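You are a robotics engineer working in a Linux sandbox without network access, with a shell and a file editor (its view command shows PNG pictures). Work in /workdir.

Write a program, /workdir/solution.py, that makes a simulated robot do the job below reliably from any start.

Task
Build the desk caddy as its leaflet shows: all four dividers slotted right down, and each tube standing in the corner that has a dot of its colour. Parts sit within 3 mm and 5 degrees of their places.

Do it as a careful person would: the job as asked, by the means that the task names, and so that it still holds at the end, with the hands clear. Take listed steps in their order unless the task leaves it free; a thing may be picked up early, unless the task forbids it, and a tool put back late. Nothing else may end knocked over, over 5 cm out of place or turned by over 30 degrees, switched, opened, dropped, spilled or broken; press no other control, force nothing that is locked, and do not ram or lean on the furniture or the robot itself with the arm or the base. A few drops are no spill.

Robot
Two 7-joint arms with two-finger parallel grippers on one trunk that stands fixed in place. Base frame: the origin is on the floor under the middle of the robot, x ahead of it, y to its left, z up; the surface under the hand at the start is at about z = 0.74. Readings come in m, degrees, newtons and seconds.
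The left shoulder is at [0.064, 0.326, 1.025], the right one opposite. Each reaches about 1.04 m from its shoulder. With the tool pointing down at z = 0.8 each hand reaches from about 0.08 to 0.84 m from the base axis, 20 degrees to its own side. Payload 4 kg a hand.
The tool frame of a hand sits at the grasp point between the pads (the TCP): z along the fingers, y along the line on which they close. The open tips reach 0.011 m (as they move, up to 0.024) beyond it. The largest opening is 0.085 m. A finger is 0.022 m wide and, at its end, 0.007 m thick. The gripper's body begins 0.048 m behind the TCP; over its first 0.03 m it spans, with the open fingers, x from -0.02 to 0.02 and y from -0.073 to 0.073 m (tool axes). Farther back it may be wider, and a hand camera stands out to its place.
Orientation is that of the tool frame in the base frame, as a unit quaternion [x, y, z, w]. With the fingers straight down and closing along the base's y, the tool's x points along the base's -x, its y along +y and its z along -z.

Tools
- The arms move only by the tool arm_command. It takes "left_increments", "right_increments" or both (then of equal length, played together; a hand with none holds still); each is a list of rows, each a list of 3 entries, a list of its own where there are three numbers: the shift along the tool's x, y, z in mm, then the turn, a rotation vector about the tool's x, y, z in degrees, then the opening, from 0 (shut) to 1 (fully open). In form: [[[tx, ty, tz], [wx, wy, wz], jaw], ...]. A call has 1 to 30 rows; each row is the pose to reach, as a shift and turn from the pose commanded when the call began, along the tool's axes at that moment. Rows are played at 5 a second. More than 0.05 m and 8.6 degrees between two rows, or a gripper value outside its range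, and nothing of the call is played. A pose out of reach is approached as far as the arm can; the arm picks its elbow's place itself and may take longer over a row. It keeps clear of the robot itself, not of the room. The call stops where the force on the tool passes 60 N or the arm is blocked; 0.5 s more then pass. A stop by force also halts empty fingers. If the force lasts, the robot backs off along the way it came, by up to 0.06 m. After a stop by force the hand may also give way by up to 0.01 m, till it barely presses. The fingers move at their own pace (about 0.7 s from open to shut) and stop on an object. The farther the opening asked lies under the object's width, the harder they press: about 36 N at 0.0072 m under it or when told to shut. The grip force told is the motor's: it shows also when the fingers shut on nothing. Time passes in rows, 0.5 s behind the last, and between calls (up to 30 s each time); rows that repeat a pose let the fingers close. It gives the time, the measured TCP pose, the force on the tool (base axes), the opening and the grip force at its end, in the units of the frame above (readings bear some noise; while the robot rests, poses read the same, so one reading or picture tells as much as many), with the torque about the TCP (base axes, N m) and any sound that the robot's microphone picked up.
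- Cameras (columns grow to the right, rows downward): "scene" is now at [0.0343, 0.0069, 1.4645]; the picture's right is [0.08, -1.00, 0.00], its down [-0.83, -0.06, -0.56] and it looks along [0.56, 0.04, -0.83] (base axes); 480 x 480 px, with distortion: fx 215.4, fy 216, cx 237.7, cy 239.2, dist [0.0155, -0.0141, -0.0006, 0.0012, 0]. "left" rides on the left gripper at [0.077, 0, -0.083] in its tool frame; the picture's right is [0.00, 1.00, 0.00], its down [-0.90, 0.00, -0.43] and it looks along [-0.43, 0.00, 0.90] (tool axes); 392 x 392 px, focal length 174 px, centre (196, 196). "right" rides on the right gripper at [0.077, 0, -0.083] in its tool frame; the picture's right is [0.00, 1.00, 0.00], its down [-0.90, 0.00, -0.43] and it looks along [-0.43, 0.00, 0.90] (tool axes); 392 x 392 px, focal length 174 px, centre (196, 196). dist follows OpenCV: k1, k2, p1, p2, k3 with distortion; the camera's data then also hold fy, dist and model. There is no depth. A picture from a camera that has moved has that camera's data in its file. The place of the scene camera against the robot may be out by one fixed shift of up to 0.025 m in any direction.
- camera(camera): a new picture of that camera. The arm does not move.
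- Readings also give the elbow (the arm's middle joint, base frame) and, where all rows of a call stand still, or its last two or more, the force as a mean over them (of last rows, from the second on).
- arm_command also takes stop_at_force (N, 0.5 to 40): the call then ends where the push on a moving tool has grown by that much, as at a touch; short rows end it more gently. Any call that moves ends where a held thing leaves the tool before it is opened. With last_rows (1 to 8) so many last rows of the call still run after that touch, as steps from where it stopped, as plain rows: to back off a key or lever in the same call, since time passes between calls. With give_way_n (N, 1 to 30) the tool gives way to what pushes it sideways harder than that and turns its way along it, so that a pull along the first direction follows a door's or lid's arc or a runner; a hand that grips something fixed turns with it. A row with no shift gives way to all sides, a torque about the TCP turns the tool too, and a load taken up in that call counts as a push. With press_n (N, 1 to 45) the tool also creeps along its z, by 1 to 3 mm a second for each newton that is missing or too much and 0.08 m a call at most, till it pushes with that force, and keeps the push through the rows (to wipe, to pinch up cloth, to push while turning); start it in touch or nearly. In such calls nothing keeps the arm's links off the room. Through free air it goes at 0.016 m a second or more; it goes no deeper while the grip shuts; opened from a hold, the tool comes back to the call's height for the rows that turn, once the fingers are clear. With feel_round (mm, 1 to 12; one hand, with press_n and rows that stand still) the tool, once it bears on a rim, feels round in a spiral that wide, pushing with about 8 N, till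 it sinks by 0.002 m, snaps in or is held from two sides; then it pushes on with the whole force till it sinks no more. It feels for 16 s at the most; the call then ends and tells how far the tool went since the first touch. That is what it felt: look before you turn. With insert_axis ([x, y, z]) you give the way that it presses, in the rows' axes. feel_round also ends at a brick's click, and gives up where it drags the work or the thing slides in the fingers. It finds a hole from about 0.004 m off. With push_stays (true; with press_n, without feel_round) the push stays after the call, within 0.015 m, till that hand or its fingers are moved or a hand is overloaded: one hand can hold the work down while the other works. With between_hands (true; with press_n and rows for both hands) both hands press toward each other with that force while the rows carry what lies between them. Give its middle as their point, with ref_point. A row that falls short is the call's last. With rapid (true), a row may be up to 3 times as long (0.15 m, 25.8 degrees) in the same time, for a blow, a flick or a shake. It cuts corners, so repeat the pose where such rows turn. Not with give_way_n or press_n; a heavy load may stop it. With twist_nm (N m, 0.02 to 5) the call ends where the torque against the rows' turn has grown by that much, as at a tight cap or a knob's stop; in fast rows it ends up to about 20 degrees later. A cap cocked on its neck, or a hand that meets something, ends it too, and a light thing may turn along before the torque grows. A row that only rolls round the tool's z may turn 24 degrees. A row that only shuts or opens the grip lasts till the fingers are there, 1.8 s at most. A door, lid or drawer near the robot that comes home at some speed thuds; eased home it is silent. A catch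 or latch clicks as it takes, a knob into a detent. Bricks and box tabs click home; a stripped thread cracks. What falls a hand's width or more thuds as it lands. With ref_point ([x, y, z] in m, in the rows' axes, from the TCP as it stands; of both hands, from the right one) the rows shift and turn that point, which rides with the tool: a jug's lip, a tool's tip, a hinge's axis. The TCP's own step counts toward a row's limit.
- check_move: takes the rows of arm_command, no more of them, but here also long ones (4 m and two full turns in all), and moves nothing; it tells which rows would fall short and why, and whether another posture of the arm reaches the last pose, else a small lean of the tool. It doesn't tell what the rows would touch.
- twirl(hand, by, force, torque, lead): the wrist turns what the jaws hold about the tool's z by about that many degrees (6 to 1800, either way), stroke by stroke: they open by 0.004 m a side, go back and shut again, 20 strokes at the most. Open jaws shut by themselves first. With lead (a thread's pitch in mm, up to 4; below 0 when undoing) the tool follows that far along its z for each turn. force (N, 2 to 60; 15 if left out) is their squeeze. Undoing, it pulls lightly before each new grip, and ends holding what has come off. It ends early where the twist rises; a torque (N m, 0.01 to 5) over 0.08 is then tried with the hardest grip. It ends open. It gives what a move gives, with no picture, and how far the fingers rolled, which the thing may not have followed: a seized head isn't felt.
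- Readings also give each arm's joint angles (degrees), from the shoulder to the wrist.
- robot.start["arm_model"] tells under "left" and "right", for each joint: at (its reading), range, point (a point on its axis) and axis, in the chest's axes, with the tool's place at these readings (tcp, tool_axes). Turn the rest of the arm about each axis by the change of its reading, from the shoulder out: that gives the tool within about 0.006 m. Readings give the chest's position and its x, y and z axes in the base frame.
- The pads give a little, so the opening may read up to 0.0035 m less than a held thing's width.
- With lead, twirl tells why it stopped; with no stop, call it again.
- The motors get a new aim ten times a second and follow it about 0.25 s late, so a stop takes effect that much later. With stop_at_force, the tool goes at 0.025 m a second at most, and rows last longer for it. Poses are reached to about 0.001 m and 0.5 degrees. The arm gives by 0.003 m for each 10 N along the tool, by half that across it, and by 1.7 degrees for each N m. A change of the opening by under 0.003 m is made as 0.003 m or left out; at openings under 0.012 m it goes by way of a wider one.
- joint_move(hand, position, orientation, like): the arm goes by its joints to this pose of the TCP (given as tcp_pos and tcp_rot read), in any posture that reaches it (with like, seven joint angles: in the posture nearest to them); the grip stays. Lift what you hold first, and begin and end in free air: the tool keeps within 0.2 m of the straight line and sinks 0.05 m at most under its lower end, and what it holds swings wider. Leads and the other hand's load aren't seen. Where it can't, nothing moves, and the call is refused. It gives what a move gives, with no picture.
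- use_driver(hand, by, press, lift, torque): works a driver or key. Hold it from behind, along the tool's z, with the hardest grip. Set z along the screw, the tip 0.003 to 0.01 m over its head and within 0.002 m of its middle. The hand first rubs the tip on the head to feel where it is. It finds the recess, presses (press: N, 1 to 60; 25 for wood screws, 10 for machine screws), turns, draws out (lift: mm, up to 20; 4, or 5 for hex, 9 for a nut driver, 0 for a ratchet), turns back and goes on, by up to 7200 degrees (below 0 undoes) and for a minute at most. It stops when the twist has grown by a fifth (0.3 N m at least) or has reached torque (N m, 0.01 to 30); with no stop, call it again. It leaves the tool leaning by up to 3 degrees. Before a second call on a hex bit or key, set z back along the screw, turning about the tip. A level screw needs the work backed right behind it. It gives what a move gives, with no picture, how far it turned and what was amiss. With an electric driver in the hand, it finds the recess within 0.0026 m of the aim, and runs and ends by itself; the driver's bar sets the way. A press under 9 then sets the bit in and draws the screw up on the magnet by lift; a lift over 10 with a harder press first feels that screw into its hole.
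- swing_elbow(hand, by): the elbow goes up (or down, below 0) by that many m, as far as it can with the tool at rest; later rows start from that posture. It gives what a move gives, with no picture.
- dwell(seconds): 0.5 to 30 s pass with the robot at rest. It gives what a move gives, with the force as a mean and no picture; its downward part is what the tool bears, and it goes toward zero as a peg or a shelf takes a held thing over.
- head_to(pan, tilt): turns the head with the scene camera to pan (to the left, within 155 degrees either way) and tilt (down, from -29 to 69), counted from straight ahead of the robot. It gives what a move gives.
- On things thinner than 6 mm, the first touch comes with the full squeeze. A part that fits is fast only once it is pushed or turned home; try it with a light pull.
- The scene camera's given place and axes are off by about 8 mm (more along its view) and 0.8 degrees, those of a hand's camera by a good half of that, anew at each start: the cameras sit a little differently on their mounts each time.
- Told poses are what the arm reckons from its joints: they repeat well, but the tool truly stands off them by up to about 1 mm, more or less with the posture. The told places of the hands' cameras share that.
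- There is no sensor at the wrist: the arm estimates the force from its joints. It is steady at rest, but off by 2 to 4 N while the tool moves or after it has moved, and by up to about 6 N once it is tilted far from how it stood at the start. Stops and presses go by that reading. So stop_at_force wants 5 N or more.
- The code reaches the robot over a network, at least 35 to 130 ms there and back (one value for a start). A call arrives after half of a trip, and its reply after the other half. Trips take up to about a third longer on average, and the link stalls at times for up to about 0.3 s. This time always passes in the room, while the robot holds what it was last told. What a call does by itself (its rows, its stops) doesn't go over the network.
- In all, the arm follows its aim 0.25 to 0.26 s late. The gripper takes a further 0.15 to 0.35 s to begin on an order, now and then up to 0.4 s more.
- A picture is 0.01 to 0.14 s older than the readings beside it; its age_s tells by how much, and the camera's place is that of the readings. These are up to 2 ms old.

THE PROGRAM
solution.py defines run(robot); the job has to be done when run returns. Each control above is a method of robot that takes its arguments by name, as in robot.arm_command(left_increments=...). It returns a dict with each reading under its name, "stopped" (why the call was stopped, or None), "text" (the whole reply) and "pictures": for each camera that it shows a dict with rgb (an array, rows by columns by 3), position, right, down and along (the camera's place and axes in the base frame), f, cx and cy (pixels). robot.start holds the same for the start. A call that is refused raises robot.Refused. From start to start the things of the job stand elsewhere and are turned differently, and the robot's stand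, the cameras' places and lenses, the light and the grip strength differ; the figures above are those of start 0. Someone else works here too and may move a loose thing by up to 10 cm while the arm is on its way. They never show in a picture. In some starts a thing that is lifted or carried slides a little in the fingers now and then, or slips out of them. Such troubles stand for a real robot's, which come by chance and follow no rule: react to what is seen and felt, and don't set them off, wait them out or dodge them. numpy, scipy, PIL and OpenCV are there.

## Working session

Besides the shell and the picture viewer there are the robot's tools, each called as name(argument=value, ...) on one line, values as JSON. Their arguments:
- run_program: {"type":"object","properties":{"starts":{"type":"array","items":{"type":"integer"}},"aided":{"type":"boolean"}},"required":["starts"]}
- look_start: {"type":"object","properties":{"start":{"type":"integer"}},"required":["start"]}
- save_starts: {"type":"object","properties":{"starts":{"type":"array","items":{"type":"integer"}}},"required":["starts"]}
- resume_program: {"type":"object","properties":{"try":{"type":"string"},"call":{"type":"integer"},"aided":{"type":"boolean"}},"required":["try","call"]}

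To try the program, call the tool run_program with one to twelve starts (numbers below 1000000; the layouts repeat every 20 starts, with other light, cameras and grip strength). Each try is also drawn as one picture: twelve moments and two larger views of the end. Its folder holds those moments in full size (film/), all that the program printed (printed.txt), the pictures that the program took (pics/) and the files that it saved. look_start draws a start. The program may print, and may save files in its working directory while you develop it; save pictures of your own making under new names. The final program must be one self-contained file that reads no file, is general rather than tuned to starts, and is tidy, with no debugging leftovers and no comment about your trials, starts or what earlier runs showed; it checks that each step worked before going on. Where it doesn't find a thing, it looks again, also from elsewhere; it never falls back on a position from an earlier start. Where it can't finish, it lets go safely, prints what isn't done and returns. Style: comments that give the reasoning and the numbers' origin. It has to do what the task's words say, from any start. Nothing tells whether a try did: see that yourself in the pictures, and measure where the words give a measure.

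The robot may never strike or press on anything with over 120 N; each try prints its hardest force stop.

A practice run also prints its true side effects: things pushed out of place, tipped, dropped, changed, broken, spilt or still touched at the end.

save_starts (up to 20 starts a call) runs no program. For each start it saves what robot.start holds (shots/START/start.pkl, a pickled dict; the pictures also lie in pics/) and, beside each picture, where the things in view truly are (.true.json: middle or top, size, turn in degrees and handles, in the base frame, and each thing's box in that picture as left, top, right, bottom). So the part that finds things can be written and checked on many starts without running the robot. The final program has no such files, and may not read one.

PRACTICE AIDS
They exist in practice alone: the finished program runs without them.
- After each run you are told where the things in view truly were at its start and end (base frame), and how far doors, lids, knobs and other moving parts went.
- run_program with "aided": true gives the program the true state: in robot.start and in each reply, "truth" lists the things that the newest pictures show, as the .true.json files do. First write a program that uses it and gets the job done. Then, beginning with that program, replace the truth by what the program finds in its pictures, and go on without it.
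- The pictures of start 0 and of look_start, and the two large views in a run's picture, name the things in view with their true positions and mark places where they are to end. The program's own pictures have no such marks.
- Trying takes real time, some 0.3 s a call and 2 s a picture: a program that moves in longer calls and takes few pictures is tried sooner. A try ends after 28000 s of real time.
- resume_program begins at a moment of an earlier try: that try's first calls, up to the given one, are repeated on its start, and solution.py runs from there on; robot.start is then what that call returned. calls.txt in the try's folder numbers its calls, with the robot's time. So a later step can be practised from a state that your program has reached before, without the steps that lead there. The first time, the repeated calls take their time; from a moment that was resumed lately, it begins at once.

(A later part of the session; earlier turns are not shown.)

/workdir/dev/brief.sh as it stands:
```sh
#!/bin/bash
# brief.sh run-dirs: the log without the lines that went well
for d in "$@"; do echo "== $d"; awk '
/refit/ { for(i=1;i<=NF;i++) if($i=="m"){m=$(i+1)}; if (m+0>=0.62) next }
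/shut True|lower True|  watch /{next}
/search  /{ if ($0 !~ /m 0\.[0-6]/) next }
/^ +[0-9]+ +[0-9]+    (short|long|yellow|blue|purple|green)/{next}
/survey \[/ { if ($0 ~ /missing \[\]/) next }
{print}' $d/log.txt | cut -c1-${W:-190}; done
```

run_program(starts=[5,2,11,7], aided=true)

```text
start 5: the program ran to its end; ended at 488 s after 297 calls; force stops 0; side effects: none; picture: runs/016_start5/film.png
truly, at the start (base frame, m): short divider middle [0.512, 0.354, 0.769], turned -90.0 degrees; short divider middle [0.452, 0.354, 0.769], turned -90.0 degrees; short divider middle [0.392, 0.354, 0.769], turned -90.0 degrees; long handle divider middle [0.585, 0.354, 0.805], turned -90.0 degrees; blue paper tube middle [0.603, -0.046, 0.804], turned 174.0 degrees; yellow paper tube middle [0.707, -0.184, 0.76], turned -88.0 degrees; green paper tube middle [0.424, -0.216, 0.789], turned -174.0 degrees; purple paper tube middle [0.483, -0.131, 0.789], turned -94.0 degrees; caddy shell middle [0.502, 0.094, 0.772], turned -90.0 degrees; desk caddy project board middle [0.462, 0.094, 0.752], turned -90.0 degrees; desk caddy leaflet middle [0.795, 0.11, 0.873], turned -82.0 degrees
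truly, at the end (base frame, m): short divider middle [0.503, 0.143, 0.773], turned 180.0 degrees; short divider middle [0.503, 0.094, 0.773], turned 180.0 degrees; short divider middle [0.502, 0.046, 0.773], turned 180.0 degrees; long handle divider middle [0.502, 0.094, 0.809], turned -90.0 degrees; blue paper tube middle [0.603, -0.046, 0.804], turned 174.0 degrees; yellow paper tube middle [0.525, 0.021, 0.808], turned 120.0 degrees; green paper tube middle [0.424, -0.216, 0.789], turned -174.0 degrees; purple paper tube middle [0.483, -0.131, 0.789], turned -94.0 degrees; caddy shell middle [0.502, 0.094, 0.772], turned -90.0 degrees; desk caddy project board middle [0.462, 0.094, 0.752], turned -90.0 degrees; cardboard base middle [0.696, 0.563, 0.745], turned 84.0 degrees; desk caddy leaflet middle [0.795, 0.11, 0.873], turned -82.0 degrees
Setback: the left hand finds no clear way
Setback: the left hand finds no clear way
Setback: the left hand finds no clear way
Setback: the left hand finds no clear way
Setback: the left hand finds no clear way
Setback: the right hand was held up: out of reach
Not in place: blue tube, purple tube, green tube

start 2: the program ran to its end; ended at 279 s after 195 calls; force stops 0; side effects: none; picture: runs/016_start2/film.png
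truly, at the start (base frame, m): short divider middle [0.562, 0.404, 0.769], turned -90.0 degrees; short divider middle [0.502, 0.404, 0.769], turned -90.0 degrees; short divider middle [0.442, 0.404, 0.769], turned -90.0 degrees; long handle divider middle [0.635, 0.404, 0.805], turned -90.0 degrees; blue paper tube middle [0.647, -0.017, 0.804], turned -123.0 degrees; yellow paper tube middle [0.696, -0.312, 0.76], turned 19.0 degrees; green paper tube middle [0.499, -0.3, 0.76], turned 0.0 degrees; purple paper tube middle [0.474, -0.049, 0.789], turned 110.0 degrees; caddy shell middle [0.552, 0.144, 0.772], turned -90.0 degrees; desk caddy project board middle [0.512, 0.144, 0.752], turned -90.0 degrees; desk caddy leaflet middle [0.812, 0.084, 0.873], turned -93.0 degrees; cardboard base middle [0.781, 0.6, 0.745], turned 89.0 degrees
truly, at the end (base frame, m): short divider middle [0.562, 0.404, 0.769], turned -90.0 degrees; short divider middle [0.502, 0.404, 0.769], turned -90.0 degrees; short divider middle [0.442, 0.404, 0.769], turned -90.0 degrees; long handle divider middle [0.635, 0.404, 0.805], turned -90.0 degrees; blue paper tube middle [0.647, -0.017, 0.804], turned -123.0 degrees; yellow paper tube middle [0.696, -0.312, 0.76], turned 19.0 degrees; green paper tube middle [0.499, -0.3, 0.76], turned 0.0 degrees; purple paper tube middle [0.474, -0.049, 0.789], turned 110.0 degrees; desk caddy project board middle [0.512, 0.144, 0.752], turned -90.0 degrees; caddy shell middle [0.552, 0.144, 0.772], turned -90.0 degrees
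Setback: the right hand was held up: stopped in row 4 (right hand): the arm was blocked; the commanded pose is now the measured one
Setback: the right hand was held up: stopped in row 2 (right hand): the arm was blocked; the commanded pose is now the measured one
Setback: the right hand was held up: stopped in row 2 (right hand): the arm was blocked; the commanded pose is now the measured one
Not in place: short divider 1, short divider 2, short divider 3, long divider, yellow tube, blue tube, purple tube, green tube

start 11: the program ran to its end; ended at 1059 s after 534 calls; force stops 0; side effects: caddy green is still touched; picture: runs/016_start11/film.png
truly, at the start (base frame, m): short divider middle [0.662, 0.404, 0.769], turned -90.0 degrees; short divider middle [0.602, 0.404, 0.769], turned -90.0 degrees; short divider middle [0.542, 0.404, 0.769], turned -90.0 degrees; long handle divider middle [0.735, 0.404, 0.805], turned -90.0 degrees; blue paper tube middle [0.751, -0.063, 0.804], turned -16.0 degrees; yellow paper tube middle [0.739, -0.21, 0.804], turned 32.0 degrees; green paper tube middle [0.615, -0.195, 0.789], turned 30.0 degrees; purple paper tube middle [0.583, -0.038, 0.789], turned -122.0 degrees; desk caddy project board middle [0.612, 0.144, 0.752], turned -90.0 degrees; caddy shell middle [0.652, 0.144, 0.772], turned -90.0 degrees
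truly, at the end (base frame, m): short divider middle [0.656, 0.192, 0.773], turned 179.0 degrees; short divider middle [0.655, 0.144, 0.773], turned 179.0 degrees; short divider middle [0.654, 0.095, 0.773], turned 179.0 degrees; long handle divider middle [0.655, 0.143, 0.809], turned -91.0 degrees; blue paper tube middle [0.678, 0.218, 0.808], turned -104.0 degrees; yellow paper tube middle [0.679, 0.07, 0.808], turned 99.0 degrees; green paper tube middle [0.621, 0.216, 1.055], turned -13.0 degrees; purple paper tube middle [0.63, 0.071, 0.793], turned -69.0 degrees; caddy shell middle [0.655, 0.144, 0.772], turned -91.0 degrees; desk caddy project board middle [0.612, 0.144, 0.752], turned -90.0 degrees; desk caddy leaflet middle [0.93, 0.062, 0.873], turned -98.0 degrees
Setback: the right hand was held up: out of reach
Setback: the left hand finds no clear way
Setback: the left hand finds no clear way
Setback: the green tube has shifted in the right hand
Setback: the left hand was held up: out of reach
Setback: the left hand was held up: out of reach
Setback: the left hand was held up: out of reach

start 7: the program ran to its end; ended at 622 s after 424 calls; force stops 1, the hardest at 64 N; side effects: none; picture: runs/016_start7/film.png
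truly, at the start (base frame, m): short divider middle [0.512, 0.204, 0.769], turned -90.0 degrees; short divider middle [0.452, 0.204, 0.769], turned -90.0 degrees; short divider middle [0.392, 0.204, 0.769], turned -90.0 degrees; long handle divider middle [0.585, 0.204, 0.805], turned -90.0 degrees; blue paper tube middle [0.572, -0.246, 0.804], turned -90.0 degrees; yellow paper tube middle [0.618, -0.376, 0.804], turned -5.0 degrees; green paper tube middle [0.49, -0.5, 0.761], turned 5.0 degrees; purple paper tube middle [0.421, -0.234, 0.789], turned -46.0 degrees; caddy shell middle [0.502, -0.056, 0.772], turned -90.0 degrees; desk caddy project board middle [0.462, -0.056, 0.752], turned -90.0 degrees
truly, at the end (base frame, m): short divider middle [0.502, -0.007, 0.773], turned 1.0 degrees; short divider middle [0.503, -0.055, 0.773], turned 1.0 degrees; short divider middle [0.504, -0.104, 0.773], turned 1.0 degrees; long handle divider middle [0.503, -0.055, 0.809], turned -89.0 degrees; blue paper tube middle [0.526, 0.017, 0.808], turned -57.0 degrees; yellow paper tube middle [0.528, -0.129, 0.808], turned 67.0 degrees; green paper tube middle [0.476, 0.017, 0.793], turned -100.0 degrees; purple paper tube middle [0.48, -0.127, 0.793], turned -29.0 degrees; cardboard base middle [0.568, 0.431, 0.745], turned 83.0 degrees; caddy shell middle [0.503, -0.055, 0.772], turned -89.0 degrees; desk caddy project board middle [0.462, -0.056, 0.752], turned -90.0 degrees
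Setback: the right hand was held up: out of reach
Setback: the purple tube isn't where it was
The caddy is built.
```

```bash
cd /workdir && W=260 dev/brief.sh runs/016_start5 runs/016_start2
```

```text
== runs/016_start5
   28    1     swing left [ 14.  35. -31.  89.  31.  60.  95.] [ 18.  34. -24.  89.  26.  58.  99.] 1.1 s None
   51    2     swing left [  72.   35.   43.  105.   17.   63. -118.] [  62.   31.   26.  104.   26.   66. -127.] 1.5 s None
   82    4     swing right [ 11.  46. -37.  74.  18.  63.  59.] [28. 40. -3. 75. -9. 62. 78.] 2.0 s None
  104    5     swing right [  50.   22.   46.  103.  -17.   63. -103.] [  43.   20.   35.  103.  -13.   62. -108.] 1.2 s None
  110   13 PLAN short divider 1 left  cost 0.0 [389.  354.2 794.2] h90 tilt(-0,-4) insert [501.7  45.3 797.5] h0 tilt(0,0)
  159   15     touch left [-0.4 -0.3  8.5] (9,) {} [-0.1, -0.4, 1.2]
  165   15 PLAN short divider 2 left  cost 0.0 [451.7 352.8 793.8] h90 tilt(-0,-0) insert [501.6  93.7 797.5] h0 tilt(0,0)
  207   16     touch left [-0.  -0.2  8.5] (9,) {} [0.9, -0.6, 2.2]
  212   17 PLAN short divider 3 left  cost 0.0 [511.4 353.8 793.9] h90 tilt(0,-1) insert [501.6 142.1 797.5] h0 tilt(0,0)
  251   18     touch left [-0.5 -0.2  8.7] (9,) {} [1.1, -1.8, 2.1]
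  256   19 PLAN long divider left  cost 0.0 [583.8 353.6 844.6] h90 tilt(0,-2) insert [501.6  93.7 848.5] h-90 tilt(0,0)
  308   21     touch left [ 0.3 -0.   7.7] (9,) {} [0.3, -0.2, 2.3]
  314   23 PLAN yellow tube right  cost 0.4 [ 667.9 -185.3  766.2] h2 tilt(2,-46) insert [527.4  15.7 846.2] h-75 tilt(43,12)
  333   24     swing right [ 30.  42.  33.  67. -22.  77.   0.] [ 28.  41.  27.  67. -18.  76.  -3.] 1.1 s None
  369   24     touch right [4.3 0.5 3.5] (9,) {} [-1.0, 3.2, 1.0]
  375   25 PLAN blue tube left  cost 0.0 [602.6 -46.2 827.5] h-37 tilt(-0,-0) insert [525.8 166.4 830.5] h15 tilt(0,0)
  396   26     swing right [ 98.  40.  55. 118.  32. -12. 112.] [ 89.  35.  40. 118. -20. -11. 168.] 2.9 s None
  412   27     swing right [ 51.  34.  86.  95. -35.  84.  38.] [ 32.  18.  44.  95. -13.  73.  15.] 2.2 s None
  412   27    no route left [ 568.5  -26.6 1031.3] h-30 tilt(-5,-9) [602.5 -46.  882.5] h-37 tilt(-0,-0) d23
  412   27 >>> Setback: the left hand finds no clear way
  412   27        ([0.5677, -0.0266, 1.0308], array([-2., -2.,  0.]), array([ 26.,  39., -20.,  57.,  15.,  77., -13.])) ([0.4694, -0.3346, 1.0189], array([-1., -1.,  1.]), array([ 32.,  18.,  44.,  95., -13.,  73.,  15.]))
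  412   27 PLAN blue tube left  cost 0.0 [602.6 -46.2 827.5] h-7 tilt(-0,-0) insert [525.8 166.4 830.5] h15 tilt(0,0)
  419   28     swing right [ 93.  38.  42. 101.   2.  33. -62.] [ 68.  33.   4. 100.  40.  41. -95.] 2.3 s None
  423   28    no route left [ 562.8  -46.  1031.8] h0 tilt(0,-10) [602.5 -46.  882.5] h-7 tilt(-0,-0) d25
  423   28 >>> Setback: the left hand finds no clear way
  423   28        ([0.5624, -0.046, 1.0309], array([ 1., -1.,  1.]), array([ 35.,  41., -11.,  51.,  14.,  81., -44.])) ([0.4003, 0.0899, 0.894], array([-2., -0.,  1.]), array([ 68.,  33.,   4., 100.,  40.,  41., -95.]))
  423   29 PLAN blue tube left  cost 0.0 [602.6 -46.2 827.5] h-67 tilt(-0,-0) insert [525.8 166.4 830.5] h15 tilt(0,0)
  432   30    no route left [ 582.6  -11.9 1031.5] h-60 tilt(-9,-5) [602.5 -46.  882.5] h-67 tilt(-0,-0) d27
  432   30 >>> Setback: the left hand finds no clear way
  432   30        ([0.5825, -0.012, 1.0312], array([-1., -1.,  1.]), array([ 19.,  41., -27.,  54.,  14.,  79.,  20.])) ([0.4696, -0.3344, 1.0198], array([-1., -1.,  0.]), array([ 0., 15.,  1., 94., -0., 71.,  1.]))
  432   31 PLAN blue tube left  cost 0.0 [602.6 -46.2 827.5] h23 tilt(-0,-0) insert [525.8 166.4 830.5] h15 tilt(0,0)
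  447   32    no route left [ 602.1  -46.1 1019.8] h15 tilt(5,-19) [602.5 -46.  882.5] h23 tilt(-0,-0) d29
  447   32 >>> Setback: the left hand finds no clear way
  447   32        ([0.6021, -0.0461, 1.0194], array([-0., -1.,  2.]), array([ 41.,  42.,  -4.,  52.,  20.,  75., -62.])) ([0.4694, -0.3347, 1.0204], array([-0.,  0.,  0.]), array([-1., 15., -0., 93.,  0., 71.,  0.]))
  447   32 PLAN blue tube left  cost 0.0 [602.6 -46.2 827.5] h-97 tilt(-0,-0) insert [525.8 166.4 830.5] h15 tilt(0,0)
  458   33     swing left [ 13.  48. -38.  48.  12.  77.  52.] [ 18.  46. -21.  49.  -2.  77.  58.] 1.4 s None
  464   33    no route left [ 602.6  -45.7 1019.9] h-90 tilt(-20,-0) [602.5 -46.  882.5] h-97 tilt(-0,-0) d31
  464   33 >>> Setback: the left hand finds no clear way
  464   33        ([0.6027, -0.0456, 1.0196], array([-0., -2.,  1.]), array([ 18.,  46., -21.,  49.,  -2.,  77.,  58.])) ([0.4695, -0.3343, 1.0197], array([-1., -1.,  1.]), array([-1., 15., -0., 94.,  0., 71.,  1.]))
  464   34 PLAN blue tube left  cost 0.0 [602.6 -46.2 827.5] h53 tilt(-0,-0) insert [525.8 166.4 830.5] h15 tilt(0,0)
  479   35 >>> Setback: the right hand was held up: out of reach
  479   35        ([0.5187, 0.0258, 1.0151], array([ 1., -1.,  2.]), array([ 40.,  35.,  14.,  64.,  -8.,  82., -73.])) ([0.4001, 0.0894, 1.0036], array([-1., -1.,  2.]), array([ 64.,  25.,  -3.,  91.,  35.,  57., -84.]))
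  488   35 >>> Not in place: blue tube, purple tube, green tube
  488   35 end
== runs/016_start2
   49    2     swing left [  66.   49.   31.   66.    4.   85. -118.] [  63.   48.   23.   66.    9.   85. -121.] 1.1 s None
   78    3     swing right [ 19.  54. -34.  55.  18.  73.  61.] [ 25.  51. -18.  55.   5.  71.  68.] 1.4 s None
   90    4 >>> Setback: the right hand was held up: stopped in row 4 (right hand): the arm was blocked; the commanded pose is now the measured one
   90    4        ([0.4704, 0.335, 1.0196], array([ 2.,  0., -1.]), array([ 7., 15., 10., 94., -3., 71.,  4.])) ([0.42, -0.3903, 0.9622], array([ 0., -1., -1.]), array([-26.,  17., -11., 104.,  -6.,  64., 123.]))
  110    5     swing left [  9.  40. -26.  78.  29.  65.  93.] [ 13.  39. -20.  79.  25.  63.  96.] 1.1 s None
  129    6     swing left [  32.   38.   30.   81.  -31.   64. -100.] [  29.   37.   24.   81.  -27.   63. -102.] 1.0 s None
  135    6     swing left [  67.   48.   31.   67.    4.   84. -118.] [  63.   47.   23.   67.    9.   84. -122.] 1.1 s None
  165    8     swing right [ 19.  54. -33.  55.  18.  72.  61.] [ 19.  54. -32.  55.  17.  72.  62.] 1.7 s None
  178    9 >>> Setback: the right hand was held up: stopped in row 2 (right hand): the arm was blocked; the commanded pose is now the measured one
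  178    9        ([0.4703, 0.3352, 1.0196], array([ 2.,  2., -1.]), array([ 7., 15., 10., 94., -3., 71.,  4.])) ([0.4152, -0.3863, 0.9653], array([ 0.,  1., -1.]), array([-40.,  18., -30., 104.,  -0.,  64., 117.]))
  199   10     swing left [  9.  40. -26.  78.  29.  66.  93.] [ 13.  39. -19.  78.  24.  64.  96.] 1.1 s None
  218   10     swing left [ 32.  38.  31.  81. -31.  64. -99.] [  28.   38.   25.   81.  -27.   63. -102.] 1.1 s None
  223   11     swing left [  67.   48.   31.   68.    4.   84. -118.] [  63.   47.   23.   67.    9.   84. -122.] 1.1 s None
  255   12     swing right [ 19.  54. -34.  55.  18.  72.  61.] [ 19.  54. -33.  55.  18.  72.  61.] 1.7 s None
  270   13 >>> Setback: the right hand was held up: stopped in row 2 (right hand): the arm was blocked; the commanded pose is now the measured one
  270   13        ([0.47, 0.3348, 1.0198], array([ 0.,  2., -2.]), array([ 7., 16., 10., 93., -3., 72.,  4.])) ([0.4175, -0.3845, 0.9656], array([ 1.,  0., -1.]), array([-42.,  19., -33., 104.,   1.,  64., 116.]))
  278   13 >>> Not in place: short divider 1, short divider 2, short divider 3, long divider, yellow tube, blue tube, purple tube, green tube
  278   13 end
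```

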